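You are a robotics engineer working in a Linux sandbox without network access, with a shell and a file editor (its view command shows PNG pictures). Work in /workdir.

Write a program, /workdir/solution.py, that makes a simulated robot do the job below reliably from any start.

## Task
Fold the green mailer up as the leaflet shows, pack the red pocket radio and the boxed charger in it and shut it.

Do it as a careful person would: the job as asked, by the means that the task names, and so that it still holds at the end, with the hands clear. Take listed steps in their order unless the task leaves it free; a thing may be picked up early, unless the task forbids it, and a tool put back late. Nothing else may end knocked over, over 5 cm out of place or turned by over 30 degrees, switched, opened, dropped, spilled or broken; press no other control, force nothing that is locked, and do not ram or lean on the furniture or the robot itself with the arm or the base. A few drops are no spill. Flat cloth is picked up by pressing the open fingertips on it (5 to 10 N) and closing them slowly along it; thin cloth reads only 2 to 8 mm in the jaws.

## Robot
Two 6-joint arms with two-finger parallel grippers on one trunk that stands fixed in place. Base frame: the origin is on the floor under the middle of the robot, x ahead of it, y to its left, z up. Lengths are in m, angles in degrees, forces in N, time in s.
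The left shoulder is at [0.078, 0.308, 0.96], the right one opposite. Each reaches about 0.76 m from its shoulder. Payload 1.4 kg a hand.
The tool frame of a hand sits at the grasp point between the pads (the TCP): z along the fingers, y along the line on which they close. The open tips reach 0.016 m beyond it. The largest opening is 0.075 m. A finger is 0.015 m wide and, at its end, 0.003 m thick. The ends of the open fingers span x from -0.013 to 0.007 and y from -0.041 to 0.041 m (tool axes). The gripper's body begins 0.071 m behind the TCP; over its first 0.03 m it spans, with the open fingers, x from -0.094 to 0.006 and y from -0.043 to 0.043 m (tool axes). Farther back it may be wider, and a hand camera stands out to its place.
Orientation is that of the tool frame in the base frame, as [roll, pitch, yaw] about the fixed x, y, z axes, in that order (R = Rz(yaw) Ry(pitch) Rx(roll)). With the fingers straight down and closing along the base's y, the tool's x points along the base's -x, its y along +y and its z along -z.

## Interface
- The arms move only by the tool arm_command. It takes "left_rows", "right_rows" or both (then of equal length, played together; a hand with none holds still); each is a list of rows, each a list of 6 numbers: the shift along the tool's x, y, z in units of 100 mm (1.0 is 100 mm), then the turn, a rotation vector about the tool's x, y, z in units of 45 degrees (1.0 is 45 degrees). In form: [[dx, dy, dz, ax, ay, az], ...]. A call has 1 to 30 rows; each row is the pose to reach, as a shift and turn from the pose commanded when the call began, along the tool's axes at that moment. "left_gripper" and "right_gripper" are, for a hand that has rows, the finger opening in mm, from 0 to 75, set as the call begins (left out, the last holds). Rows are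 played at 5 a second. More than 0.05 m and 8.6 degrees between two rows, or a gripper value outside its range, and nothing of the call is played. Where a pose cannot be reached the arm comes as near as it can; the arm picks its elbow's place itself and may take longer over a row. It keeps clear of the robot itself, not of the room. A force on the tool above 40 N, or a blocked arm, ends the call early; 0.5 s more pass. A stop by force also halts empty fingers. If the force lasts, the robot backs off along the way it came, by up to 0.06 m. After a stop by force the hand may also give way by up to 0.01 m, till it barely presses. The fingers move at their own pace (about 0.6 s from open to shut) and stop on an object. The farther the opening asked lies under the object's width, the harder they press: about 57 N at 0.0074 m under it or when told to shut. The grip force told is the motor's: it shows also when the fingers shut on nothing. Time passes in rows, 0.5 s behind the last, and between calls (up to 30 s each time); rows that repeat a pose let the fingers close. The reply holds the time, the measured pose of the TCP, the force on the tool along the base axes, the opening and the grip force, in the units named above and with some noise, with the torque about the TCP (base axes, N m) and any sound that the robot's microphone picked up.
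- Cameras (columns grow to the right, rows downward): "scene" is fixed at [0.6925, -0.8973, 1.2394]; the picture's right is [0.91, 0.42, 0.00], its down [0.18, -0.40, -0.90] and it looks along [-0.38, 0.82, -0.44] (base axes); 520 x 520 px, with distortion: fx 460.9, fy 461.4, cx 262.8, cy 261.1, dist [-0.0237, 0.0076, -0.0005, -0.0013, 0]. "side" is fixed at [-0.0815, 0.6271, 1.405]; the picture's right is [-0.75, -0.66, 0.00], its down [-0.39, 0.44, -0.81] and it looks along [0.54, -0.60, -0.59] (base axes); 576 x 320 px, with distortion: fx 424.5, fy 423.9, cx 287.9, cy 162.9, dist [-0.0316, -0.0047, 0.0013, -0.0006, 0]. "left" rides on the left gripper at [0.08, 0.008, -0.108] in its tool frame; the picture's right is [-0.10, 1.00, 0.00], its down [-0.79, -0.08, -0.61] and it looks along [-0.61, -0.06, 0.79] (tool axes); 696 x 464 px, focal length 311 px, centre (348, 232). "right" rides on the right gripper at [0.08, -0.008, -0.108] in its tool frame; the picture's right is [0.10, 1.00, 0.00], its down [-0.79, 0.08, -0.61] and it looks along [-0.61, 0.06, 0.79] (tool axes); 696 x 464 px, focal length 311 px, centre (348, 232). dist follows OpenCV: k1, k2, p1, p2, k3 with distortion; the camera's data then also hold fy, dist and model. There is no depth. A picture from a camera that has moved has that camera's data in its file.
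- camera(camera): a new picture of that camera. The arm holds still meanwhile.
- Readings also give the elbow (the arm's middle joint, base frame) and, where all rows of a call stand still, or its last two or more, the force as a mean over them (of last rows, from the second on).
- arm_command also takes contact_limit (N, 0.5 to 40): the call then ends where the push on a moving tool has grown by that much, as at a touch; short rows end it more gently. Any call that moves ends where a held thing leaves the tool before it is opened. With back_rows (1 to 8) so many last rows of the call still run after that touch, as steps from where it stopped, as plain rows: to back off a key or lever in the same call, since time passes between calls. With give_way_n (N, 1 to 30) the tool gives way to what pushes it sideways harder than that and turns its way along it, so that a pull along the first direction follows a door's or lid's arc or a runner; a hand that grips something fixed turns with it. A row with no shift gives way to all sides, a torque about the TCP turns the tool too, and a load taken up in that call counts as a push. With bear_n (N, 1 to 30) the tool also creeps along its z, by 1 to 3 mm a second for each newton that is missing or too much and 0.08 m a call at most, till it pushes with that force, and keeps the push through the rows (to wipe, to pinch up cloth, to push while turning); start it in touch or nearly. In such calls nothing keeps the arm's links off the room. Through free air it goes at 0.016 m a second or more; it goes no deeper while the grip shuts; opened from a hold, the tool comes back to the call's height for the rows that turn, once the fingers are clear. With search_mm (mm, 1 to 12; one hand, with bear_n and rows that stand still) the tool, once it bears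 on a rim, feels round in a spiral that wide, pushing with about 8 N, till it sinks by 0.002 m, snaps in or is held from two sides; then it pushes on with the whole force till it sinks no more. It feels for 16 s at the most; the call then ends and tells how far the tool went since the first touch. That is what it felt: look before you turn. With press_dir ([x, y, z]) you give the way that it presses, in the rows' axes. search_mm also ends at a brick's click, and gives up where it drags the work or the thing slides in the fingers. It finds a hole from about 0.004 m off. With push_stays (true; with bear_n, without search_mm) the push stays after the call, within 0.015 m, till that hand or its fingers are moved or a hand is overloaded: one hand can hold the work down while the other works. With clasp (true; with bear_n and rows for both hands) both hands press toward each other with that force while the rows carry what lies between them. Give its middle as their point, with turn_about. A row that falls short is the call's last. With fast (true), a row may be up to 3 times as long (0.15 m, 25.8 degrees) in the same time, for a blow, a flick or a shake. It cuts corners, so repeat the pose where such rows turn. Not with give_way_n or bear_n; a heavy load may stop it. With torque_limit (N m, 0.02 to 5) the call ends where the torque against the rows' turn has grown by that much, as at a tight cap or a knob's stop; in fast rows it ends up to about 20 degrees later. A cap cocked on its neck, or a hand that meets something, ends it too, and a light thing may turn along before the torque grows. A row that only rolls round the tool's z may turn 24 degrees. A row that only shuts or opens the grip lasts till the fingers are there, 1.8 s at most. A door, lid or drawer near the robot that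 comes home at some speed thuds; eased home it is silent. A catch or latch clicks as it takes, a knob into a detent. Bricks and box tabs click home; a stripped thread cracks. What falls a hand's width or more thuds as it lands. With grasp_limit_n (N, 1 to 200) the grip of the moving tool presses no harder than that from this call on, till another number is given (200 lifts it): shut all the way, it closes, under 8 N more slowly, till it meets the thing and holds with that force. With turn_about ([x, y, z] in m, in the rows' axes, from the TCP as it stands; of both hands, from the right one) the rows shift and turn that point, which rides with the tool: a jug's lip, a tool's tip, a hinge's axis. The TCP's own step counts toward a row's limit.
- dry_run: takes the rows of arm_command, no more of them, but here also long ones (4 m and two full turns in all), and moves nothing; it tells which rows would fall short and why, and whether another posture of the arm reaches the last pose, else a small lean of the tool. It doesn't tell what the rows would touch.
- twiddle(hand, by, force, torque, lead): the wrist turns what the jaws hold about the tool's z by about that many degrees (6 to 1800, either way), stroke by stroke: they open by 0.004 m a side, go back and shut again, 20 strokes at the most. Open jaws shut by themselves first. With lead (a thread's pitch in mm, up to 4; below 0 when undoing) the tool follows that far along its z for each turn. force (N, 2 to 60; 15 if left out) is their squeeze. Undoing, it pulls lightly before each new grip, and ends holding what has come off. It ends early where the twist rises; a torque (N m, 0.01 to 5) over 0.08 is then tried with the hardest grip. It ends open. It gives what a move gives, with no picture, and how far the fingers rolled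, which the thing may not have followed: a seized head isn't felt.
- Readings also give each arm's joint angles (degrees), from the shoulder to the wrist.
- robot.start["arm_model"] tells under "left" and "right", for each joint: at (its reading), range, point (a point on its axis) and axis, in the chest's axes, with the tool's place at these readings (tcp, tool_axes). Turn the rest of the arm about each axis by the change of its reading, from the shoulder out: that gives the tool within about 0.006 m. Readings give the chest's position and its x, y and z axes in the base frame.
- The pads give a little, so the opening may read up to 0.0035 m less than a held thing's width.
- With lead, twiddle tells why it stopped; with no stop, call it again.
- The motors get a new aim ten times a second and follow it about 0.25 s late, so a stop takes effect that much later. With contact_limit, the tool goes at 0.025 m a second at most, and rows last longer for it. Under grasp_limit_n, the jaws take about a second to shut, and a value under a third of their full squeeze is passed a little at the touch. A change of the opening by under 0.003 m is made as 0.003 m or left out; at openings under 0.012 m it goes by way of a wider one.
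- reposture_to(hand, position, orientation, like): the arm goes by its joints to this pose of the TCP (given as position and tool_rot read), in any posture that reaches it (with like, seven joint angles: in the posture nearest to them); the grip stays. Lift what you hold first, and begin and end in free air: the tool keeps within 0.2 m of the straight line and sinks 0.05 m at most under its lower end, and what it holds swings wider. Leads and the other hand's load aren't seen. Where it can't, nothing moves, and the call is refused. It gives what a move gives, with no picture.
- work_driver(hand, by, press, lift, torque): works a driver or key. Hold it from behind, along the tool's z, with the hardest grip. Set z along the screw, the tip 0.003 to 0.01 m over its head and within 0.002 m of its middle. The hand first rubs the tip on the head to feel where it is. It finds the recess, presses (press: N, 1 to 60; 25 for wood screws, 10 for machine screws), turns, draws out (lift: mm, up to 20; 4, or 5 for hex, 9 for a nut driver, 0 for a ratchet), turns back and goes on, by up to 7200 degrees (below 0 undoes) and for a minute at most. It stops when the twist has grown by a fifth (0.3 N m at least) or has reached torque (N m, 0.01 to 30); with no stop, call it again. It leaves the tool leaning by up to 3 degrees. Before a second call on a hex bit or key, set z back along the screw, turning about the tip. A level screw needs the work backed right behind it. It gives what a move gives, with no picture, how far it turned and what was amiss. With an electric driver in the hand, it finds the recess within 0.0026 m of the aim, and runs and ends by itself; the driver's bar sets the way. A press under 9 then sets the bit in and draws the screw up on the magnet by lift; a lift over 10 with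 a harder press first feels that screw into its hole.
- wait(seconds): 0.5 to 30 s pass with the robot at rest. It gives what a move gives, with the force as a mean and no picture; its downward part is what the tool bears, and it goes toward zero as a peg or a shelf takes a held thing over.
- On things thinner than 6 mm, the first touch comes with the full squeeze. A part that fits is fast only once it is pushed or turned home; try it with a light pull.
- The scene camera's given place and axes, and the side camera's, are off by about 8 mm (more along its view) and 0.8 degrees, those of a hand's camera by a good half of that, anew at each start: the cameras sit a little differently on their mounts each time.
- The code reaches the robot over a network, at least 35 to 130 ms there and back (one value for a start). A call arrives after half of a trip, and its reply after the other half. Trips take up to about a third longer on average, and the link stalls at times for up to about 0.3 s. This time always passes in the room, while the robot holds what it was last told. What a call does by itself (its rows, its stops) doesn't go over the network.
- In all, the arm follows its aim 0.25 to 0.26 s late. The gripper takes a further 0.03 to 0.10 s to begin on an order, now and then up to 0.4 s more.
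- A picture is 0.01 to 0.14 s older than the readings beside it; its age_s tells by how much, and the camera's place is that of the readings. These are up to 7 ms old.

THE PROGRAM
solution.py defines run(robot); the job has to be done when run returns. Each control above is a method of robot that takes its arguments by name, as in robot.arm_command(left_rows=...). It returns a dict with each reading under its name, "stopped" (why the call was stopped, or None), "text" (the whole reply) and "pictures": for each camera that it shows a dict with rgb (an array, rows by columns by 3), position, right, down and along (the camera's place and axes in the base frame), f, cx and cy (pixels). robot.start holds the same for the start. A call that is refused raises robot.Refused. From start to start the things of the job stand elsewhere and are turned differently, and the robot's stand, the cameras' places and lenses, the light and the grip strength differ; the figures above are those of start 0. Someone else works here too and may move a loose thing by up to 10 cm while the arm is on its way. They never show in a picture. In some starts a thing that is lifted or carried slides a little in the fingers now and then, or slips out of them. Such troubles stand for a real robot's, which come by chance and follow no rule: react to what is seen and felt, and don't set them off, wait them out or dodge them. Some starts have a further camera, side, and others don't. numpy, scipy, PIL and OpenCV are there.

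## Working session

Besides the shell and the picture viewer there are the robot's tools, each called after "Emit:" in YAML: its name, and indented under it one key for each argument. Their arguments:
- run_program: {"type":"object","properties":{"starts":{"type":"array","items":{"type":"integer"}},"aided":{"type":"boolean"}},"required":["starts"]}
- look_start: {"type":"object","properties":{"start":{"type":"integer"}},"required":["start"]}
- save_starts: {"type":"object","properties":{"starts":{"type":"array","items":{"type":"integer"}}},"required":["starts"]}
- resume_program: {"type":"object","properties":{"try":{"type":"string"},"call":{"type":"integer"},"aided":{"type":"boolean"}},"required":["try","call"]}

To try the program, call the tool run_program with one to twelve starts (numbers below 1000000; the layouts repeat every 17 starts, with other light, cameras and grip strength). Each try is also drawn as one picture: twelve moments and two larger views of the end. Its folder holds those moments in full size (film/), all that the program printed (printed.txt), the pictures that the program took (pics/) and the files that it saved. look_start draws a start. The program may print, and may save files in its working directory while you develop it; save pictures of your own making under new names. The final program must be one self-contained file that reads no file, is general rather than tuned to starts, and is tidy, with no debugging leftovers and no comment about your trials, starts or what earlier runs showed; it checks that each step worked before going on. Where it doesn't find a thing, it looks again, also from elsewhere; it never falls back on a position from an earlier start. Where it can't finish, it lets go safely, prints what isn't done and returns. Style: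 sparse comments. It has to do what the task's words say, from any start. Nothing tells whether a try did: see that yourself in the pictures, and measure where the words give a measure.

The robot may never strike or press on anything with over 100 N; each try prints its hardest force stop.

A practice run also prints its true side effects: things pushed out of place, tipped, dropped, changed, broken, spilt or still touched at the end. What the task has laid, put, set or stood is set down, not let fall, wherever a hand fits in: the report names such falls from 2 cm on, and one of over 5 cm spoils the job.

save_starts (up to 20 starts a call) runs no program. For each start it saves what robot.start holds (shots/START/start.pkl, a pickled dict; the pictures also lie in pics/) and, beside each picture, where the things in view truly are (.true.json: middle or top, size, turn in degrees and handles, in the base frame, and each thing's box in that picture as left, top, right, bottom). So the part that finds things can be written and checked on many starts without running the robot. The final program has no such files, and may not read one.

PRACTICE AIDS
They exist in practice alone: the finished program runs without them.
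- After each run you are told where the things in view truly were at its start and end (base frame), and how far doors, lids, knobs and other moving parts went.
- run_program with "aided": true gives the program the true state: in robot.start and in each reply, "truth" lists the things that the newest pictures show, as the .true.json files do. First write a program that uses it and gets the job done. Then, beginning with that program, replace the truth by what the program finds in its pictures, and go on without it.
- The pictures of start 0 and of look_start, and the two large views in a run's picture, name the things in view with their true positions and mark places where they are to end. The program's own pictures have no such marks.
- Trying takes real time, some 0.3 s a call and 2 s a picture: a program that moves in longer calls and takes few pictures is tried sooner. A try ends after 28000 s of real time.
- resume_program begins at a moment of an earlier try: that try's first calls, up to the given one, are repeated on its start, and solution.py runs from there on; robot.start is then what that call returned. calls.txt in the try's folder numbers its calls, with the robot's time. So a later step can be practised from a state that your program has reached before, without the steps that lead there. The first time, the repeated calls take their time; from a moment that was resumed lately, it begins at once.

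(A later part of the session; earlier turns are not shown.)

```bash
cd /workdir && grep -E "^#4(5[5-9]|6[0-9]|70) " runs/080_start35/trace.txt | cut -c1-300; echo; grep -E "^#4(5[5-9]|6[0-9]) " runs/080_start40/trace.txt | cut -c1-300; echo; grep -n "in box" runs/080_start{36,42,48,39,41}/log.txt
```

```text
#455 pick_up<bring<<lambda> r n4 tip[494, -295, 780] dq[-0.2, 0.2, 0.2, -0.2, 0.2, 0.0] F[1, 1, -4] w56
#456 stow<bring<<lambda> r n12 tip[339, -230, 782] dq[0.1, 0.1, 0.6, -0.7, -0.4, 0.3] F[2, 0, -3] w56
#457 stow<bring<<lambda> r n11 tip[345, -21, 839] dq[0.1, 0.2, -0.1, 0.3, -0.3, 0.1] F[-2, -3, 0] w56
#458 sweep<stow<bring r n5 tip[361, -7, 834] dq[0.4, -1.8, -1.0, 0.6, -2.5, -0.2] F[-2, 0, 5] w56
#459 sweep<stow<bring r n5 tip[359, 13, 823] dq[1.5, -3.5, -2.4, 0.3, -7.7, -0.6] F[-4, 2, 15] w56
#460 sweep<stow<bring r n6 tip[376, -41, 750] dq[-0.1, 0.8, 0.5, -0.6, -1.6, 0.1] F[4, 4, -5] w56
#461 sweep<stow<bring r n4 tip[380, -26, 763] dq[-0.1, 0.1, 0.6, -0.4, -0.6, -0.0] F[-1, -1, -1] w56
#462 sweep<stow<bring r n3 tip[379, -22, 755] dq[-0.1, 0.3, -0.1, 0.2, -0.7, -0.1] F[-1, 0, -2] w56
#463 stow<bring<<lambda> r n3 tip[380, -20, 754] dq[-0.1, 0.3, 0.1, -0.4, -0.7, -0.1] F[1, 1, 0] w61
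#464 stow<bring<<lambda> r n10 tip[365, -20, 823] dq[-0.2, 0.0, 0.0, 0.0, -0.7, -0.1] F[-3, -2, 0] w61
#465 stow<bring<<lambda> r n6 tip[331, -100, 854] dq[0.3, 0.0, 0.2, -0.3, 0.1, 0.3] F[1, 1, 0] w75
#467 travel<<lambda><attempt l n14 tip[279, 110, 892] dq[-0.0, 0.3, -0.3, -0.0, 0.3, 0.2] F[-2, 2, -1] w75 | r n14 tip[268, -163, 892] dq[0.2, -0.4, 0.4, -0.0, 0.2, 0.2] F[1, 1, 0] w75
#470 travel<<lambda><attempt l n8 tip[237, 183, 938] dq[-0.2, 0.0, -0.1, 0.3, -0.0, -0.3] F[0, -1, 0] w75 | r n8 tip[225, -226, 937] dq[0.1, -0.7, 0.4, 0.1, 0.1, 0.1] F[1, 1, 1] w75

#455 stow<bring<<lambda> r n18 tip[338, -230, 784] dq[-0.1, 0.1, 0.1, 0.0, -0.6, -0.2] F[2, 1, -2] w56
#456 stow<bring<<lambda> r n11 tip[345, -22, 838] dq[0.1, 0.0, 0.4, 0.0, -0.2, 0.2] F[-4, -5, -1] w56
#457 sweep<stow<bring r n5 tip[363, -21, 832] dq[0.0, -1.4, -0.9, 2.0, -0.5, -0.4] F[-3, -3, 6] w56
#458 sweep<stow<bring r n5 tip[366, -23, 832] dq[-0.2, -4.2, -2.1, 5.9, -1.0, -0.6] F[-2, -5, 18] w56
#459 sweep<stow<bring r n6 tip[369, -35, 746] dq[-0.6, 1.7, 0.4, 1.2, -0.2, -0.8] F[1, 1, -2] w56
#460 sweep<stow<bring r n4 tip[380, -11, 766] dq[0.0, 0.6, -0.3, 0.3, -0.2, -0.1] F[-1, -1, -2] w56
#461 sweep<stow<bring r n3 tip[376, -20, 753] dq[-0.0, 0.5, 0.2, -0.1, -0.6, -0.1] F[2, 1, -1] w56
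#462 stow<bring<<lambda> r n3 tip[377, -21, 753] dq[0.0, 0.5, 0.3, -0.2, -0.3, -0.0] F[1, 2, -1] w61
#463 stow<bring<<lambda> r n10 tip[367, -20, 824] dq[-0.2, -0.1, -0.1, 0.2, -0.5, -0.4] F[1, -1, -1] w61
#464 stow<bring<<lambda> r n6 tip[332, -101, 855] dq[-0.1, 0.1, -0.1, 0.2, -0.1, 0.0] F[1, 1, 0] w75
#466 travel<<lambda><attempt l n14 tip[278, 111, 892] dq[-0.0, -0.1, 0.1, -0.1, 0.1, 0.2] F[-2, 2, -1] w75 | r n14 tip[269, -163, 893] dq[0.1, -0.2, 0.0, 0.2, 0.1, -0.0] F[2, 1, 0] w75
#469 travel<<lambda><attempt l n8 tip[237, 183, 938] dq[0.1, -0.5, 0.3, -0.1, 0.1, 0.0] F[1, -1, 1] w75 | r n8 tip[226, -225, 938] dq[-0.2, 0.1, -0.1, 0.2, -0.3, -0.3] F[-1, 1, -1] w75

runs/080_start36/log.txt:84:#478 radio in box 0.68
runs/080_start36/log.txt:87:#499 charger in box 0.44
runs/080_start42/log.txt:81:#484 radio in box 0.66
runs/080_start42/log.txt:85:#521 charger in box 0.40
runs/080_start48/log.txt:76:#455 radio in box 0.54
runs/080_start48/log.txt:79:#477 charger in box 0.45
runs/080_start39/log.txt:74:#456 radio in box 0.67
runs/080_start39/log.txt:77:#477 charger in box 0.38
runs/080_start41/log.txt:78:#462 radio in box 0.70
```

```bash
cd /workdir && ls runs/080_start35/pics | tail -12; ls runs/080_start35/film | tail -3; for s in 36 42 48 39 41; do echo == $s; grep -E "stow" runs/080_start$s/trace.txt | head -7 | cut -c1-200; done
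```

```text
519_left.json
519_left.png
520_right.json
520_right.png
522_left.json
522_left.png
523_right.json
523_right.png
525_left.json
525_left.png
526_right.json
526_right.png
09_678s.png
10_794s.png
11_890s.png
== 36
#468 stow<bring<<lambda> r n12 tip[333, -233, 783] dq[-0.1, 0.1, 0.5, -0.3, -0.4, -0.3] F[-1, -2, 0] w56
#469 stow<bring<<lambda> r n11 tip[341, -24, 836] dq[0.1, 0.5, -0.0, 0.3, -0.4, 0.2] F[-4, -4, -2] w56
#470 sweep<stow<bring r n5 tip[358, -24, 817] dq[0.0, 0.0, 0.4, -0.2, -0.3, 0.2] F[-1, -1, -1] w56
#471 sweep<stow<bring r n3 tip[364, -24, 803] dq[-0.2, 0.1, 0.3, -0.3, -0.4, 0.0] F[0, 1, -1] w56
#472 sweep<stow<bring r n5 tip[365, -25, 778] dq[-0.2, -0.1, 1.2, -0.7, -0.6, -0.3] F[1, 1, 0] w56
#473 sweep<stow<bring r n4 tip[371, -21, 763] dq[0.1, 0.2, 0.3, -0.1, -0.5, -0.1] F[-1, -1, 0] w56
#474 sweep<stow<bring r n3 tip[371, -24, 753] dq[0.0, 0.1, 1.0, -0.6, -0.5, -0.0] F[1, 0, -1] w56
== 42
#474 stow<bring<<lambda> r n18 tip[342, -229, 784] dq[0.1, 0.1, 0.0, -0.1, -0.5, 0.1] F[3, 0, -3] w56
#475 stow<bring<<lambda> r n11 tip[350, -22, 837] dq[-0.1, 0.4, -0.0, 0.1, -0.5, 0.1] F[-4, -5, -1] w56
#476 sweep<stow<bring r n5 tip[368, -21, 815] dq[-0.1, 0.6, -0.3, 0.0, -0.3, -0.2] F[-2, -1, 0] w56
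#477 sweep<stow<bring r n3 tip[369, -23, 802] dq[-0.0, 0.2, 0.5, -0.4, -0.5, -0.0] F[0, -1, -1] w56
#478 sweep<stow<bring r n5 tip[375, -24, 779] dq[-0.1, 0.4, 0.4, -0.2, -0.4, -0.2] F[-2, 1, -2] w56
#479 sweep<stow<bring r n4 tip[382, -19, 765] dq[-0.0, 0.4, -0.3, -0.1, -0.4, -0.1] F[-1, 0, 0] w56
#480 sweep<stow<bring r n3 tip[379, -24, 752] dq[-0.1, 0.5, 0.0, 0.1, -0.5, -0.1] F[-2, -3, 1] w56
== 48
#445 stow<bring<<lambda> r n18 tip[340, -230, 784] dq[-0.0, 0.4, -0.3, 0.2, -0.3, -0.1] F[-3, -3, -1] w56
#446 stow<bring<<lambda> r n11 tip[345, -23, 837] dq[-0.2, 0.1, 0.4, -0.1, -0.5, 0.1] F[-3, -5, -1] w56
#447 sweep<stow<bring r n5 tip[361, -22, 816] dq[0.0, -0.0, 0.7, -0.3, -0.3, 0.0] F[-1, 0, -1] w56
#448 sweep<stow<bring r n3 tip[367, -21, 805] dq[-0.0, -0.2, 0.5, -0.2, -0.3, -0.1] F[-1, 1, -1] w56
#449 sweep<stow<bring r n5 tip[370, -22, 779] dq[-0.1, -0.2, 0.7, -0.3, -0.4, 0.0] F[0, 0, -1] w56
#450 sweep<stow<bring r n4 tip[374, -21, 761] dq[-0.0, 0.4, 0.0, 0.2, -0.3, 0.1] F[-2, -2, 0] w56
#451 sweep<stow<bring r n2 tip[377, -20, 754] dq[-0.0, 0.4, -0.1, 0.1, -0.4, 0.1] F[0, -1, -1] w56
== 39
#446 stow<bring<<lambda> r n18 tip[339, -232, 781] dq[0.0, 0.4, 0.5, -0.8, -0.4, 0.1] F[2, 0, -2] w56
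#447 stow<bring<<lambda> r n11 tip[344, -23, 838] dq[0.2, -0.1, 0.6, -0.3, -0.1, 0.3] F[-3, -5, -2] w56
#448 sweep<stow<bring r n5 tip[363, -23, 816] dq[-0.0, 0.3, 0.1, -0.1, -0.1, 0.1] F[-1, -2, -1] w56
#449 sweep<stow<bring r n3 tip[364, -23, 803] dq[0.1, 0.2, 0.4, -0.2, -0.3, -0.1] F[2, 1, -1] w56
#450 sweep<stow<bring r n5 tip[371, -25, 779] dq[-0.1, 0.2, 0.6, -0.0, -0.2, -0.3] F[-1, 0, 0] w56
#451 sweep<stow<bring r n4 tip[376, -21, 765] dq[-0.0, -0.1, 0.4, -0.3, -0.2, -0.3] F[-1, -1, -1] w56
#452 sweep<stow<bring r n3 tip[375, -23, 754] dq[-0.0, 0.0, 0.4, 0.0, -0.1, -0.2] F[-1, 0, 1] w56
== 41
#452 stow<bring<<lambda> r n24 tip[339, -228, 785] dq[0.2, 0.0, -0.1, 0.2, -0.3, 0.3] F[-1, 0, -1] w56
#453 stow<bring<<lambda> r n11 tip[348, -20, 839] dq[0.1, 0.5, -0.6, 0.5, -0.2, 0.0] F[-3, -5, -2] w56
#454 sweep<stow<bring r n5 tip[364, -21, 818] dq[0.1, 0.4, -0.5, 0.5, -0.1, 0.1] F[-4, -4, 0] w56
#455 sweep<stow<bring r n3 tip[368, -24, 803] dq[-0.2, 0.2, 0.1, 0.2, -0.2, -0.0] F[0, 0, -1] w56
#456 sweep<stow<bring r n5 tip[370, -22, 778] dq[0.1, 0.3, 0.3, 0.3, -0.2, 0.2] F[-1, -2, 0] w56
#457 sweep<stow<bring r n4 tip[379, -18, 764] dq[0.0, 0.5, -0.4, 0.2, -0.2, 0.3] F[-1, 0, -1] w56
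#458 sweep<stow<bring r n3 tip[377, -21, 754] dq[0.1, 0.3, -0.1, 0.2, -0.3, -0.0] F[-1, 0, -1] w56
```

View /workdir/runs/080_start35/film.png

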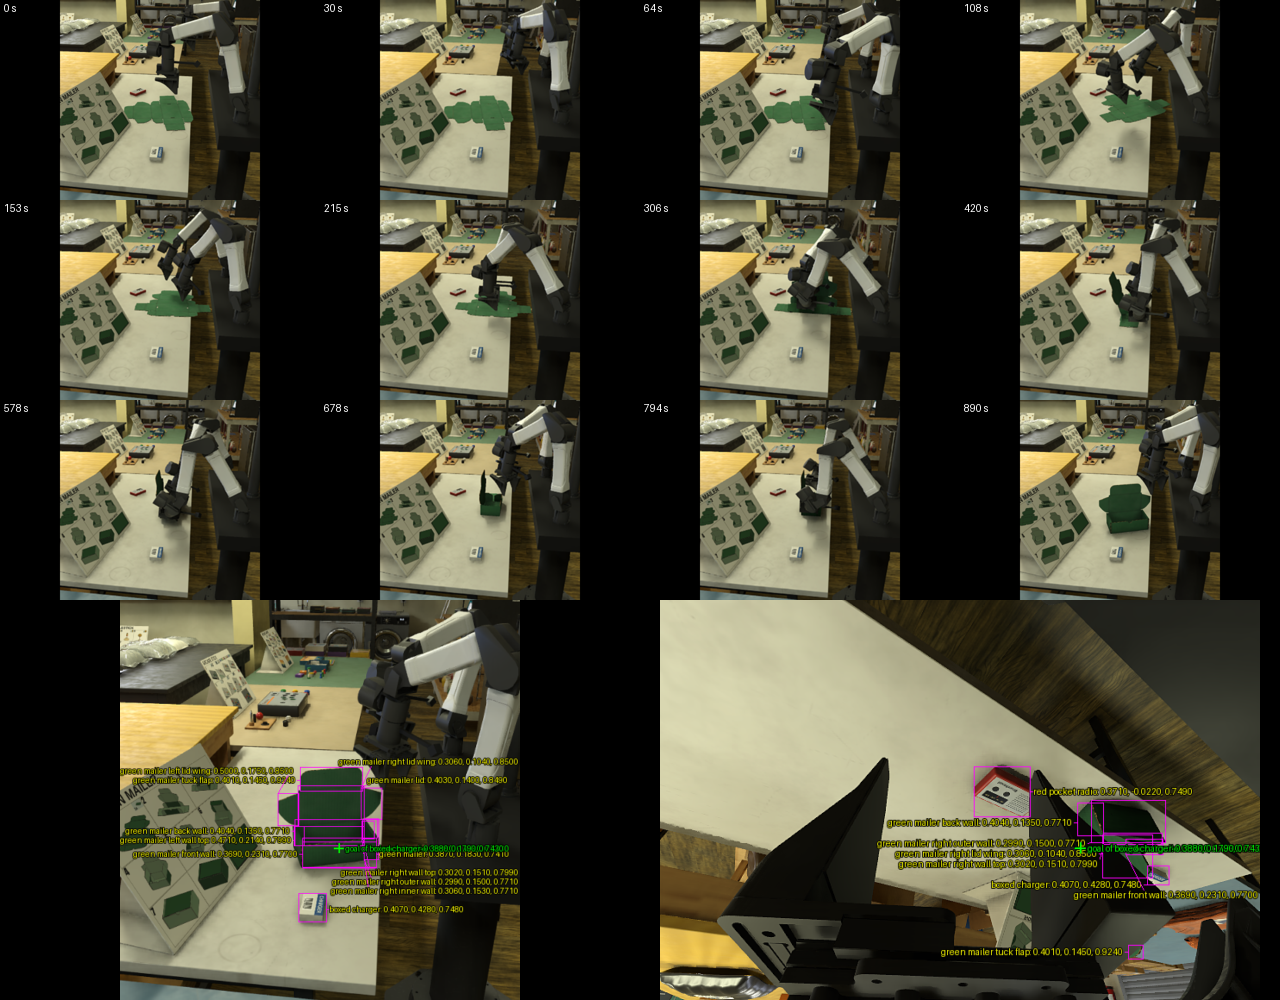

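```bash
cd /workdir && echo == 41; head -14 runs/080_start41/log.txt | cut -c1-200; tail -8 runs/080_start41/log.txt | cut -c1-200; echo == 39; tail -28 runs/080_start39/log.txt | cut -c1-200; echo == 44; cat runs/080_start44/log.txt | cut -c1-170 | head -60
```

```text
== 41
#0 --- finding the things t0
#42 cal [297. -66.] 142 err (array([-11.9,  -1.8]), np.float64(-0.5)) rms 0.71 n 10
#42 table [0.12, 0.67, -0.8, 0.57] stand [0.437, 0.1] 8 A [0.335, -0.045] W -0.17
#42 radio [ 266. -352.] -168 [0.66, 0.66, 0.29, 0.35] err (array([-4.,  2.]), 1, 0.749, 0)
#45 charger [277. 225.] 104 [0.57] err (array([ 2., -1.]), -1, 0.748, 0)
#45 ck 1 call 45
#45 --- clearing room t109
#47 radio [ 266. -351.] -168 [0.66, 0.67, 0.67] err (array([-4.,  3.]), 1, 0.749, 0)
#57 charger [278. 225.] 104 [0.64, 0.63] err (array([ 3., -1.]), -1, 0.748, 0)
#67 right hand out of reach, approached as far as the arm can: row 12 (row 12: the arm would meet the robot's body; short by 0.007 m and 1.0 degrees)
#71 SEEN [295. -66.] 142 moved [-2.  0.] -0 mis 0.323>0.335 err [-14.0, -2.0, -1] 
#72 right hand out of reach, approached as far as the arm can: row 1 (row 1: the arm would meet the robot's body; short by 0.007 m and 2.0 degrees)
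#76 SEEN [353. -43.] 144 moved [55. 22.] 1 mis 0.408>0.145 err [44.0, 21.0, 1] f=-90/0 b=3/-0 l=-1/-0 t=11/-0 rfe=6/-0 rbe=0/0 ro=2/-0 rt=4/-0 ri=-4/-0 rw=-0/0 lfe=-5/-99 lbe=-11/0 lo=-21/-99 lt=12/-9
#76 ck 2 call 76
#432 --- packing t1419
#435 SEEN [380. -32.] -91 moved [-1.  0.] 0 mis 0.017>0.010 err [-13.0, -5.0, -1] 
#444 SEEN [369. -31.] -91 moved [-1. -1.] -1 mis 0.009>0.009 err [-10.0, -5.0, -1] 
#447 radio [ 275. -454.] 144 [0.67, 0.66] err (array([-5.,  2.]), 0, 0.749, 0)
#462 radio in box 0.70
#465 SEEN [367. -31.] -91 moved [-1. -0.] -0 mis 0.069>0.069 err [-12.0, -5.0, -1] 
#487 charger [284. 340.] 18 [0.43, 0.47] err (array([ 15., -29.]), 179, 0.748, 0)
#531 TROUBLE in packing: the charger is not to be seen
== 39
#462 charger [435. 360.] -170 [0.58, 0.58] err (array([ 7., -1.]), 0, 0.748, 0)
#477 charger in box 0.38
#480 SEEN [364. -31.] -90 moved [-1.  1.] -0 mis 0.089>0.088 err [-8.0, -5.0, -1] 
#480 ck 8 call 480
#480 --- the wings and the tuck t1549
#483 SEEN [365. -31.] -90 moved [1. 1.] 0 mis 0.087>0.085 err [-7.0, -5.0, -1] l=6/-99 t=-5/0
#506 SEEN [365. -33.] -89 moved [-0. -2.] 1 mis 0.096>0.075 err [-6.0, -6.0, 0] l=1/0 t=-2/1 lw=96/90
#531 SEEN [365. -32.] -89 moved [-1.  1.] -0 mis 0.096>0.096 err [-7.0, -4.0, 0] l=-1/2 t=40/39 rw=97/93
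#531 ck 9 call 531
#531 --- shutting the lid t1772
#539 w 0 90 k0.90 give40 err[ 0. -1. -2.] lid 10 tuck 77 box [376. -30.] r[-48. 150.]
#542 w 0 99 k0.87 give35 err[-1.  2.  4.] lid 9 tuck 80 box [376. -30.] r[-48. 150.]
#545 w 0 108 k0.94 give29 err[-1.  5.  9.] lid 7 tuck 85 box [376. -30.] r[-48. 150.]
#548 w 0 114 k1.10 give25 err[-1.  6.  9.] lid 6 tuck 96 box [376. -30.] r[-48. 150.]
#551 w 0 114 k1.26 give25 err[-1.  6.  6.] lid 7 tuck 102 box [376. -30.] r[-48. 150.]
#555 w 5 114 k1.35 give21 err[-2.  7.  6.] lid 9 tuck 105 box [376. -30.] r[ 52. 112.]
#558 w 17 114 k1.40 give14 err[-5. 12.  8.] lid 8 tuck 129 box [354. -25.] r[ 30. 104.]
#561 w 29 114 k1.31 give10 err[-5. 22. 19.] lid -2 tuck 143 box [334. -16.] r[11. 76.]
#564 w 39 115 k0.87 give10 err[-2. 21. 18.] lid 0 tuck 149 box [334. -16.] r[11. 68.]
#567 w 47 116 k0.70 give12 err[-8. 13.  5.] lid 0 tuck 82 box [331. -15.] r[ 6. 65.]
#570 w 54 116 k0.70 give15 err[-6. 14.  9.] lid 0 tuck 82 box [329. -14.] r[ 4. 62.]
#573 w 60 115 k0.70 give17 err[-4. 14. 10.] lid 0 tuck 82 box [329. -14.] r[ 4. 59.]
#576 w 66 111 k0.70 give18 err[-5. 13.  7.] lid 0 tuck 82 box [329. -14.] r[ 4. 55.]
#579 w 73 106 k0.70 give19 err[-5. 13.  8.] lid 0 tuck 82 box [328. -14.] r[ 4. 50.]
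#585 w pressed to 47.3 lid 0 tuck None box [328. -14.] r[ 4. 50.]
#591 SEEN [323. -22.] -117 moved [-42.  10.] -28 mis 0.858>0.133 err [-5.0, -8.0, -3] l=-1/-0 t=120/78
#591 AGAIN the lid does not shut
#591 TROUBLE in shutting the lid: the lid does not shut
== 44
#0 --- finding the things t0
#42 cal [ 440. -155.] -29 err (array([-12.9,   2. ]), np.float64(0.3)) rms 0.88 n 10
#42 table [0.21, 0.77, -0.72, 0.53] stand [0.491, -0.041] -21 A [0.38, -0.075] W -0.20
#42 radio [ 544. -457.] 36 [0.68, 0.68] err (array([4., 2.]), 0, 0.749, 0)
#42 charger [369. 225.] -122 [0.39, 0.4, 0.56] err (array([-4.,  0.]), 1, 0.748, 0)
#42 ck 1 call 42
#42 --- clearing room t89
#44 charger [369. 225.] -122 [0.62, 0.62] err (array([-3., -0.]), 1, 0.748, 0)
#56 SEEN [ 439. -155.] -29 moved [-1.  0.] -0 mis 0.006>0.005 err [-14.0, 2.0, 0] 
#56 ck 2 call 56
#56 --- placing the blank t129
#59 right hand out of reach, approached as far as the arm can: row 18 (row 18: the arm would meet the robot's body; short by 0.013 m and 0.0 degrees)
#63 right hand out of reach, approached as far as the arm can: row 5 (row 5: the arm would meet the robot's body; short by 0.004 m and 0.0 degrees)
#70 SEEN [ 394. -185.] -49 moved [46. 24.] 18 mis 0.459>0.004 err [-12.0, 2.0, 1] 
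#74 right hand out of reach, approached as far as the arm can: row 1 (row 1: the arm would meet the robot's body; short by 0.008 m and 0.0 degrees)
#81 SEEN [ 360. -198.] -82 moved [15. -4.] 11 mis 0.237>0.004 err [-13.0, 1.0, 1] 
#89 SEEN [ 346. -188.] -108 moved [-2. -8.] 7 mis 0.114>0.004 err [-14.0, 1.0, 0] 
#97 SEEN [ 347. -187.] -108 moved [ 0. -2.] -0 mis 0.012>0.004 err [-13.0, 1.0, 0] 
#105 SEEN [ 347. -187.] -108 moved [-0. -3.] -0 mis 0.013>0.004 err [-13.0, 1.0, 0] 
#113 SEEN [ 346. -187.] -108 moved [-0. -3.] 0 mis 0.014>0.004 err [-14.0, 1.0, 0] 
#121 SEEN [ 347. -187.] -108 moved [-0. -2.] -0 mis 0.014>0.004 err [-13.0, 1.0, 0] 
#129 SEEN [ 347. -187.] -108 moved [-0. -3.] -0 mis 0.014>0.005 err [-13.0, 1.0, 0] 
#137 SEEN [ 347. -187.] -108 moved [-0. -2.] 0 mis 0.013>0.004 err [-13.0, 1.0, 0] 
#145 SEEN [ 347. -187.] -108 moved [-0. -2.] -0 mis 0.011>0.004 err [-13.0, 1.0, 0] 
#153 SEEN [ 347. -186.] -108 moved [ 0. -2.] 0 mis 0.011>0.005 err [-13.0, 2.0, 0] 
#161 SEEN [ 347. -187.] -108 moved [-0. -2.] -0 mis 0.011>0.004 err [-13.0, 1.0, 0] 
#169 SEEN [ 347. -187.] -108 moved [ 0. -2.] 0 mis 0.013>0.004 err [-13.0, 1.0, 0] 
#177 SEEN [ 347. -186.] -108 moved [ 0. -2.] 0 mis 0.012>0.004 err [-13.0, 2.0, 0] 
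#177 TROUBLE in placing the blank: the blank does not slide where it should
```

```bash
cd /workdir && cat src/scene.py src/see.py
```

```text
def cell_of(points):
    index = np.round((np.asarray(points)[..., :2] - GRID[0, 0, :2]) / CELL).astype(int)
    return tuple(np.moveaxis(np.clip(index, 0, np.array(GRID.shape[:2]) - 1), -1, 0))


def footprint(polygons):
    mask = np.zeros(GRID.shape[:2], np.uint8)
    for pts in polygons:
        cv2.fillPoly(mask, [np.stack(cell_of(pts)[::-1], -1).astype(np.int32)], 1)
    return mask > 0


def distance_from(mask):
    return CELL * cv2.distanceTransform((~mask).astype(np.uint8), cv2.DIST_L2, 5)


class Table:
    """The edges of the top: of the cells that have the colour found round the blank."""

    def __init__(self, views, mailer):
        blank, votes = distance_from(footprint(mailer.corners())), 0
        for view in views:
            rgb = cv2.GaussianBlur(view.rgb.astype(np.float32), (0, 0), 1)
            rgb = np.stack([from_above(view, rgb[..., k]) for k in range(3)], -1)
            sample = (blank < 0.15) & (from_above(view, view.plain) > 0.9)
            if sample.sum() > 200:
                ratio = np.log((rgb + 1) / np.median(rgb[sample], 0))
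                votes = votes + ((np.ptp(ratio, axis=-1) < 0.09) & (np.abs(ratio[..., 1]) < 0.6))
        labels = label(cv2.morphologyEx((votes >= 2).astype(np.uint8), cv2.MORPH_OPEN, np.ones((3, 3), np.uint8)) | (blank < 0.02))[0]
        top = labels == labels[cell_of(mailer.place[:3, 3])]
        x, y = GRID[:, 0, 0], GRID[0, :, 1]
        self.near = np.percentile(x[top.argmax(0)][top.any(0)], 35)
        gaps = ~top[:, top.any(0)] & (x[:, None] > self.near + 0.3) | (x[:, None] > 1.0)
        self.far = np.percentile(x[gaps.argmax(0)], 70)
        band = top[(x > self.near + 0.02) & (x < self.near + 0.3) & top.any(1)]
        self.right, self.left = np.percentile(y[band.argmax(1)], 25), np.percentile(y[::-1][band[:, ::-1].argmax(1)], 60)

    def margin(self, points):
        x, y = points[..., 0], points[..., 1]
        return np.min([x - self.near, self.far - x, y - self.right, self.left - y], 0)


class Stand:
    """The leaflet's stand, placed by the right end of its foot."""
    WIDTH, DEPTH, HEIGHT, BORDER = 0.42, 0.193, 0.265, 0.012

    def __init__(self, x, y, yaw):
        self.place = on_table(x, y, yaw)

    def sides(self, extra):
        """The slope and the two ends, grown by some extra."""
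        end = vec((-extra, 0, 0), (self.DEPTH, 0, 0), (self.DEPTH, 0, self.HEIGHT + extra))
        right, left = (apply(self.place, end + (0, y, 0)) for y in (-extra, self.WIDTH + extra))
        return [right, left, np.array([right[0], right[2], left[2], left[0]])]

    def clearance(self, points):
        x, y, z = np.moveaxis(apply(inv(self.place), points), -1, 0)
        ahead = (z * self.DEPTH - x * self.HEIGHT) / np.hypot(self.DEPTH, self.HEIGHT)
        sides = np.stack([ahead, x - self.DEPTH, -y, y - self.WIDTH, z - self.HEIGHT])
        return np.linalg.norm(np.maximum(sides, 0), axis=0) + np.minimum(sides.max(0), 0)


def find_stand(views, mailer):
    """The slope on which the leaflet's green figures lie alike in all pictures, or None."""
    along, up = np.meshgrid(np.arange(-0.7, 0.7, 0.01), np.arange(0.02, 0.2, 0.01), indexing='ij')
    slope = np.stack([up * Stand.DEPTH / Stand.HEIGHT, along, up], -1)
    marks = []
    for view in views:
        free = cv2.dilate(view.silhouette(mailer), np.ones((15, 15), np.uint8)) == 0
        figure = cv2.GaussianBlur((view.green & free).astype(np.float32), (0, 0), 2)
        if figure.sum() > 800:
            marks.append((view, figure, (view.rgb[..., 1] > 45) * (1 - figure)))
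    if len(marks) < 2:
        return None

    def agreement(x, yaw):
        pts = apply(on_table(x, 0.25, yaw), slope)
        green, other = np.moveaxis([[view.sample(image, view.project(pts)) for image in images] for view, *images in marks], 1, 0)
        return (green.sum(0) ** 2 - (green ** 2).sum(0) - 0.75 * green.sum(0) * other.sum(0)) / (1 + (green + other).sum(0))

    x, yaw = 0.6, 0.0
    for xs, yaws in ((np.arange(-0.26, 0.2, 0.015), range(-21, 22, 7)), (np.arange(-0.012, 0.013, 0.004), np.arange(-6, 7, 1.5))):
        x, yaw = max(((x + dx, yaw + d) for dx in xs for d in yaws), key=lambda p: agreement(*p).clip(0).sum())
    profile = agreement(x, yaw).clip(0).sum(1)
    span = int(round((Stand.WIDTH - 2 * Stand.BORDER) / 0.01))
    first = np.convolve(np.minimum(profile, 0.25 * profile.max()), np.ones(span), 'valid').argmax()
    return Stand(*apply(on_table(x, 0.25, yaw), (0, along[first, 0] - Stand.BORDER, 0))[:2], yaw)


def shades(rgb):
    """Brightness and two hues, free of the light's strength and cast but for a constant."""
    r, g, b = cv2.split(np.log(rgb + 25.0))
    return cv2.merge([(r + g + b) / 3, r - g, b - g])


def match(drawing, views, near, span, step, yaws):
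    """The best likeness to a drawing within a span of a point, in the mean of two views, and its place."""
    top = shades(cv2.resize(drawing, tuple(2 * round(n / step / 2000 - 0.5) + 1 for n in drawing.shape[1::-1]), interpolation=cv2.INTER_AREA))
    top -= top.mean((0, 1))
    half, size = int((span + 0.06) / step), top.shape[1::-1]
    line = np.arange(-half, half + 1) * step
    pts = np.stack(np.meshgrid(line, line, [0]), -1)[:, :, 0] + near
    patches = [shades(view.flattened(pts, step)) for view in views]
    inside, best = np.hypot(*np.meshgrid(line, line)) < span, (-1.0, 0, 0, 0)
    for yaw in yaws:
        scores = []
        for patch in patches:
            patch = cv2.warpAffine(patch, cv2.getRotationMatrix2D((half, half), yaw, 1), patch.shape[:2])
            spread = (cv2.blur(patch * patch, size) - cv2.blur(patch, size) ** 2).sum(-1) + 0.004
            overlap = sum(cv2.filter2D(patch[..., k], -1, top[..., k]) for k in range(3))
            scores.append(overlap / np.sqrt(spread * np.sum(top * top) * size[0] * size[1]))
        score = np.sort(scores, 0)[-2:].mean(0) * inside
        i, j = np.unravel_index(score.argmax(), score.shape)
        best = max(best, (score[i, j], yaw, line[j], line[i]))
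    return best[0], pose(turn(UP, best[1]), near) @ pose(p=(*best[2:], 0))


def best_match(drawing, views, near, span):
    rough = match(drawing, views, near, span, 0.003, range(0, 360, 12))[1]
    return match(drawing, views, rough[:3, 3], 0.009, 0.001, yaw_of(rough) + np.arange(-10, 11, 2))


class Item:
    """A small box on the table: its size in mm, its hue, a rough drawing of its top, and its place with x along its length."""
    LIKENESS = 0.47

    def __init__(self, name, size, hue, border, drawing):
        self.name, self.size, self.hue, self.place = name, vec(*size), vec(*hue), None
        self.top = np.zeros((size[1], size[0], 3), np.float32)
        for x0, y0, x1, y1, colour in drawing:
            self.top[y0:y1, x0:x1] = colour
        self.bordered = cv2.copyMakeBorder(self.top, *[border] * 4, cv2.BORDER_CONSTANT, value=(175, 175, 170))

    def corners(self, place):
        return apply(place, vec((1, 1, 0), (-1, 1, 0), (-1, -1, 0), (1, -1, 0)) * self.size / 2000)

    def apart(self, distance, place):
        """The least value of a map of distances under the item at a place."""
        corners = self.corners(place)
        return distance[cell_of((corners[:, None] + corners) / 2)].min()

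    def coloured(self, view, height):
        """Cells near small spots of the item's hue."""
        bright = view.rgb.max(-1)
        mask = (shades(view.rgb.astype(np.float32))[..., 1:] @ self.hue > 1) & (bright > min(70, np.percentile(bright, 80) / 3))
        spots = from_above(view, cv2.blur(mask.astype(np.float32), (3, 3)), height)
        _, labels, boxes, _ = cv2.connectedComponentsWithStats((spots > 0.05).astype(np.uint8))
        return cv2.GaussianBlur(spots * (boxes[:, 2:4].max(1) < 0.17 / CELL)[labels], (0, 0), 4)

    def find(self, views, region):
        """Seek the item on the table, where it was and at the spots of its hue in a region; tells whether it is seen."""
        height = self.size[2] / 1000
        marks = [self.coloured(view, height) for view in views]
        votes, best = np.sum(marks, 0) * region, self.LIKENESS
        guesses = [] if self.place is None else [(views, vec(*self.place[:2, 3], TABLE), 0.02)]
        while len(guesses) < 5 and votes.max() > 0.03:
            cell = np.unravel_index(votes.argmax(), votes.shape)
            guesses.append(([view for view, mark in zip(views, marks) if mark[cell] > 0.2 * votes[cell] / len(views)], GRID[cell], 0.07))
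            votes = votes * (np.linalg.norm(GRID - GRID[cell], axis=-1) > 0.09)
        self.scores = []  #D
        for showing, near, span in guesses:
            likeness, top = best_match(self.bordered, showing, near + height * UP, span)
            self.scores.append(round(float(likeness), 2))  #D
            if likeness > best and region[cell_of(top[:3, 3])]:
                best, self.place = likeness, on_table(*top[:2, 3], yaw_of(top))
        return best > self.LIKENESS


def job_items():
    red, blue, light, dark = (170, 70, 60), (60, 95, 150), (205, 205, 205), (75, 75, 75)
    return [Item('radio', (98, 56, 18), (2, 0), 0,
                 [(0, 0, 98, 56, red), (2, 2, 96, 54, light), (9, 10, 44, 46, (180, 180, 180)), (51, 10, 86, 15, (160, 160, 160)),
                  (49, 33, 89, 46, dark), (55, 20, 64, 29, dark), (75, 20, 84, 29, dark)]),
            Item('charger', (75, 48, 17), (-5, 5), 6,
                 [(0, 0, 75, 48, light), (0, 32, 75, 48, blue), (7, 35, 68, 45, (110, 135, 175)), (17, 8, 56, 23, dark)])]


class View:
    """A picture with its camera."""

    def __init__(self, picture, camera):
        self.camera, self.pose, self.tool = camera, camera_pose(picture), None
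        self.rgb = np.ascontiguousarray(picture['rgb'], np.uint8)
        self.focal = vec(picture['f'], picture.get('fy', picture['f']))
        self.centre = vec(picture['cx'], picture['cy']) - 0.5
        self.dist = picture.get('dist')
        r, g, b = cv2.split(cv2.GaussianBlur(self.rgb.astype(np.float32), (0, 0), 0.8))
        self.tint = g - r
        self.green = (g - np.maximum(r, b) > 0.2 * g + 3) & (g > 22)
        self.plain = (g - r < 0.1 * g) & (r > 75)

    def project(self, pts, camera=None):
        q = apply(inv(self.pose if camera is None else camera), pts)
        xy = q[..., :2] / np.maximum(q[..., 2:], 0.005)
        if self.dist is not None:
            k1, k2, p1, p2, k3 = self.dist
            x, y = xy[..., 0], xy[..., 1]
            r2 = np.minimum(x * x + y * y, 1.5)
            k = 1 + r2 * (k1 + r2 * (k2 + r2 * k3))
            xy = np.stack([x * k + 2 * p1 * x * y + p2 * (r2 + 2 * x * x),
                           y * k + p1 * (r2 + 2 * y * y) + 2 * p2 * x * y], -1)
        return np.clip(xy * self.focal + self.centre, -9000, 9000)

    def sample(self, image, uv, outside=0.0):
        return map_coordinates(np.asarray(image, np.float32), [uv[..., 1], uv[..., 0]], order=1, cval=outside)

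    def flattened(self, pts, step):
        """The colours at a grid of points that lie a step apart."""
        distance = np.linalg.norm(pts[len(pts) // 2, len(pts) // 2] - self.pose[:3, 3])
        rgb = cv2.GaussianBlur(self.rgb.astype(np.float32), (0, 0), 0.4 * step * self.focal[0] / distance)
        return cv2.remap(rgb, self.project(pts).astype(np.float32), None, cv2.INTER_LINEAR)

    def faces(self, mailer):
        """For each panel, the pose of the face that the camera sees."""
        out = {}
        for name, T in mailer.frames().items():
            facing = np.sign((self.pose[:3, 3] - T[:3, 3]) @ T[:3, 2])
            out[name] = T @ pose(p=mm(0, 0, facing * CARD / 2))
        return out

    def painted(self, polygons, scale=1):
        mask = np.zeros(np.array(self.green.shape) // scale, np.uint8)
        for pts in polygons:
            pts = clipped(pts, self.pose)
            if len(pts) > 2:
                cv2.fillPoly(mask, [np.round(((self.project(pts) + 0.5) / scale - 0.5) * 8).astype(np.int32)], 1, shift=3)
        return mask

    def silhouette(self, mailer):
        return self.painted([apply(T, CORNERS[name]) for name, T in self.faces(mailer).items()])

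    def edges(self, mailer, reach):
        """Matches of the mailer's outline with the picture's green edges, sought up to reach pixels away."""
        mask = cv2.morphologyEx(self.silhouette(mailer), cv2.MORPH_CLOSE, np.ones((7, 7), np.uint8))
        frames = mailer.frames()
        names, local, uv, tangent, outward = [], [], [], [], []
        for name, T in self.faces(mailer).items():
            pts, normals = RIMS[name]
            ahead = apply(inv(self.pose) @ T, pts)[:, 2] > 0.03
            pts, normals = pts[ahead], normals[ahead]
            here = self.project(apply(T, pts))
            names += [name] * len(pts)
            local.append(apply(inv(frames[name]) @ T, pts))
            uv.append(here)
            tangent.append(self.project(apply(T, pts + 0.001 * np.cross(UP, normals))) - here)
            outward.append(self.project(apply(T, pts + 0.001 * normals)) - here)
        local, uv, tangent, outward = map(np.vstack, (local, uv, tangent, outward))
        normal = tangent[:, ::-1] * (1, -1) / (np.linalg.norm(tangent, axis=1)[:, None] + 1e-9)
        normal *= np.sign((normal * outward).sum(1))[:, None]
        rim = (self.sample(mask, uv + 2.5 * normal, 1) < 0.1) & (self.sample(mask, uv - 2.5 * normal) > 0.9)
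        names, local, uv, normal = np.array(names)[rim], local[rim], uv[rim], normal[rim]
        steps = np.arange(-reach - 5, reach + 5.1, 0.5)
        line = uv[:, None] + normal[:, None] * steps[:, None]
        tint = self.sample(self.tint, line, np.nan)
        drop = np.nan_to_num(tint[:, 8:-12] - tint[:, 12:-8])
        drop *= self.sample(self.plain, line[:, 20:]) * self.sample(self.green, line[:, 4:-16]) > 0.5
        best = np.clip((drop * (1 - 0.3 * (steps[10:-10] / reach) ** 2)).argmax(1), 1, drop.shape[1] - 2)
        a, b, c = (drop[np.arange(len(best)), best + k] for k in (-1, 0, 1))
        shift = steps[10:-10][best] + np.clip(0.25 * (a - c) / np.minimum(a - 2 * b + c, -1e-3), -0.5, 0.5)
        ok = (b > 9) & (np.abs(shift) < reach - 0.3)
        return Edges(self, names[ok], local[ok], (uv + normal * shift[:, None])[ok], normal[ok])


class Edges:
    def __init__(self, view, names, local, uv, normal):
        self.view, self.names, self.local, self.uv, self.normal = view, names, local, uv, normal
        self.groups = {name: names == name for name in set(names)}

    def points(self, frames):
        pts = np.zeros_like(self.local)
        for name, group in self.groups.items():
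            pts[group] = apply(frames[name], self.local[group])
        return pts

    def misses(self, pts, camera=None):
        return ((self.view.project(pts, camera) - self.uv) * self.normal).sum(1)


def clipped(pts, camera):
    """The part of a polygon that lies before the camera."""
    depth = (pts - camera[:3, 3]) @ camera[:3, 2] - 0.02
    if depth.min() > 0:
        return pts
    out = []
    for a, b, da, db in zip(pts, np.roll(pts, -1, 0), depth, np.roll(depth, -1)):
        if da > 0:
            out.append(a)
        if da * db < 0:
            out.append(a + (b - a) * da / (da - db))
    return np.array(out)


CELL = 0.005
GRID = np.stack(np.meshgrid(np.arange(-0.1, 1.05, CELL), np.arange(-0.8, 0.8, CELL), [TABLE], indexing='ij'), -1)[:, :, 0]


def from_above(view, image, height=0.0):
    pts = GRID + height * UP
    ahead = (pts - view.pose[:3, 3]) @ view.pose[:3, 2] > 0.6 * np.linalg.norm(pts - view.pose[:3, 3], axis=-1)
    return view.sample(image, view.project(pts)) * ahead


def find_blank(views):
    """Rough place of the flat blank, and the share of it that was seen."""
    evidence = np.mean([from_above(v, v.green.astype(np.float32) - v.plain) for v in views], 0).astype(np.float32)
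    best, half = (-np.inf,), 56
    for yaw in range(0, 360, 4):
        shape = np.zeros((2 * half + 1, 2 * half + 1), np.float32)
        for pts in Mailer(pose(turn(UP, yaw))).corners():
            cv2.fillPoly(shape, [np.round((pts[:, 1::-1] / CELL + half) * 8).astype(np.int32)], 1.0, shift=3)
        padded = cv2.copyMakeBorder(evidence, half, half, half, half, cv2.BORDER_CONSTANT)
        score = cv2.matchTemplate(padded, cv2.GaussianBlur(shape, (0, 0), 1.5), cv2.TM_CCORR) / shape.sum()
        i, j = np.unravel_index(score.argmax(), score.shape)
        best = max(best, (score[i, j], *GRID[i, j, :2], yaw))
    return on_table(*best[1:]), best[0]


def green_has_moved(before, after):
    """Whether green has turned into bare table, and bare table into green, in a fixed camera's pictures."""
    changes = [cv2.erode((a.green & b.plain).astype(np.uint8), np.ones((2, 2), np.uint8)).sum() for a, b in ((before, after), (after, before))]
    return min(changes) > 40


def register(view, mailer, reaches=(40, 25, 15, 8, 5, 3, 3)):
    """Move the view's camera till the mailer fits the picture; gives the weights of that pose, or None."""
    start = view.pose
    for reach in reaches:
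        edges = view.edges(mailer, reach)
        if len(edges.uv) < 60:
            break
        pts = edges.points(mailer.frames())
        fit = least_squares(lambda x: np.r_[edges.misses(pts, view.pose @ nudge(x[:6])) + x[6], reach * x[6] / 2],
                            np.zeros(7), loss='cauchy', f_scale=max(0.7, reach / 6), x_scale=[1, 1, 1, 4, 4, 4, 1], ftol=1e-4)
        view.pose = view.pose @ nudge(fit.x[:6])
    else:
        if np.sum(np.abs(fit.fun) < 1) > 100 and np.median(np.abs(fit.fun)) < 0.7:
            spread = 2.5 * np.linalg.inv(fit.jac.T @ fit.jac)[:6, :6] + np.diag(vec(0.08, 0.08, 0.08, 0.3, 0.3, 0.3) ** 2)
            return np.linalg.cholesky(np.linalg.inv(spread)).T
    view.pose = start
    return None


FINGER_CORNERS = np.array([mm(6.8, 39, 14.5), mm(6.8, -39, 14.5)])


def finger_corners(views, mount):
    """Pixels of the two open fingertips: they alone are dark in every picture."""
    bright = cv2.GaussianBlur(np.max([v.rgb[..., 1] for v in views], 0).astype(np.float32), (0, 0), 0.6)
    found = []
    for u, v in np.round(views[0].project(FINGER_CORNERS, mount)).astype(int):
        patch = cv2.resize(bright[v - 35:v + 55, u - 45:u + 45], None, fx=4, fy=4, interpolation=cv2.INTER_CUBIC)
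        finger, behind = np.percentile(patch[-60:], 12), np.percentile(patch[:140], 25)
        _, labels = cv2.connectedComponents((patch < (finger + behind) / 2).astype(np.uint8))
        bottom = labels[-1][labels[-1] > 0]
        if not len(bottom):
            return None
        rows, cols = np.nonzero(labels == np.bincount(bottom).argmax())
        top, middle = rows.min(), cols[rows < rows.min() + 7].mean()
        if top < 20:
            return None
        found.append([u - 45 + (middle + 0.5) / 4 - 0.5, v - 35 + top / 4 - 0.5])
    return np.array(found)


def refine(mailer, views, doubts, reaches=(12, 8, 5, 3, 3)):
    """Fit the mailer's place, and the creases whose doubt in degrees is given, to the pictures' edges."""
    def misses(x):
        frames = mailer.varied(x, doubts).frames()
        px = np.concatenate([e.misses(e.points(frames)) for e in found]) / max(1.0, reach / 5)
        return np.r_[np.sign(px) * np.sqrt(np.log1p(px * px)), 2 * x / spread]

    x, spread = np.zeros(3 + len(doubts)), vec(6, 15, 15, *np.minimum(list(doubts.values()), 8))
    for reach in reaches:
        found = [view.edges(mailer.varied(x, doubts), reach) for view in views]
        x = least_squares(misses, x, ftol=1e-3, max_nfev=12).x
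    return mailer.varied(x, doubts)


class Sighting:
    """The green card and the bare table in some pictures, the leaflet left out."""
    SCALE = 2

    def __init__(self, views, mailer, stand):
        self.maps = []
        for view in views:
            outside = 1 - view.painted(stand.sides(0.03), self.SCALE)
            green, plain = (image[::self.SCALE, ::self.SCALE] * outside for image in (view.green, view.plain))
            labels = label(green)[0]
            near = cv2.dilate(view.painted(mailer.corners(), self.SCALE), np.ones((15, 15), np.uint8)) > 0
            card = np.isin(labels, labels[near & (labels > 0)])
            self.maps.append((view, card, cv2.erode(plain.astype(np.uint8), np.ones((3, 3), np.uint8)) - card.astype(np.float32)))
        self.area = sum(card.sum() for _, card, _ in self.maps)

    def mismatch(self, mailer):
        """The pixels that contradict this mailer, as a share of the card that is seen."""
        polygons = mailer.corners()
        wrong = self.area + sum(cv2.sumElems(against * view.painted(polygons, self.SCALE))[0] for view, _, against in self.maps)
        return (wrong + 100) / (self.area + 100)

    def search(self, mailer, doubts):
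        spread = vec(10, 35, 35, *doubts.values())
        cost = lambda x: self.mismatch(mailer.varied(x, doubts)) + 0.0005 * np.sum((x / spread) ** 2)
        x = np.zeros(len(spread))
        for scale, reach in ((1, 3), (1, 5), (0.5, 4), (0.5, 2), (0.25, 2), (0.25, 2), (0.1, 2)):
            for step in np.diag(scale * spread):
                if step.max() >= 2.5:
                    x = min((x + k * step for k in range(-reach, reach + 1)), key=cost)
        return mailer.varied(x, doubts)
```

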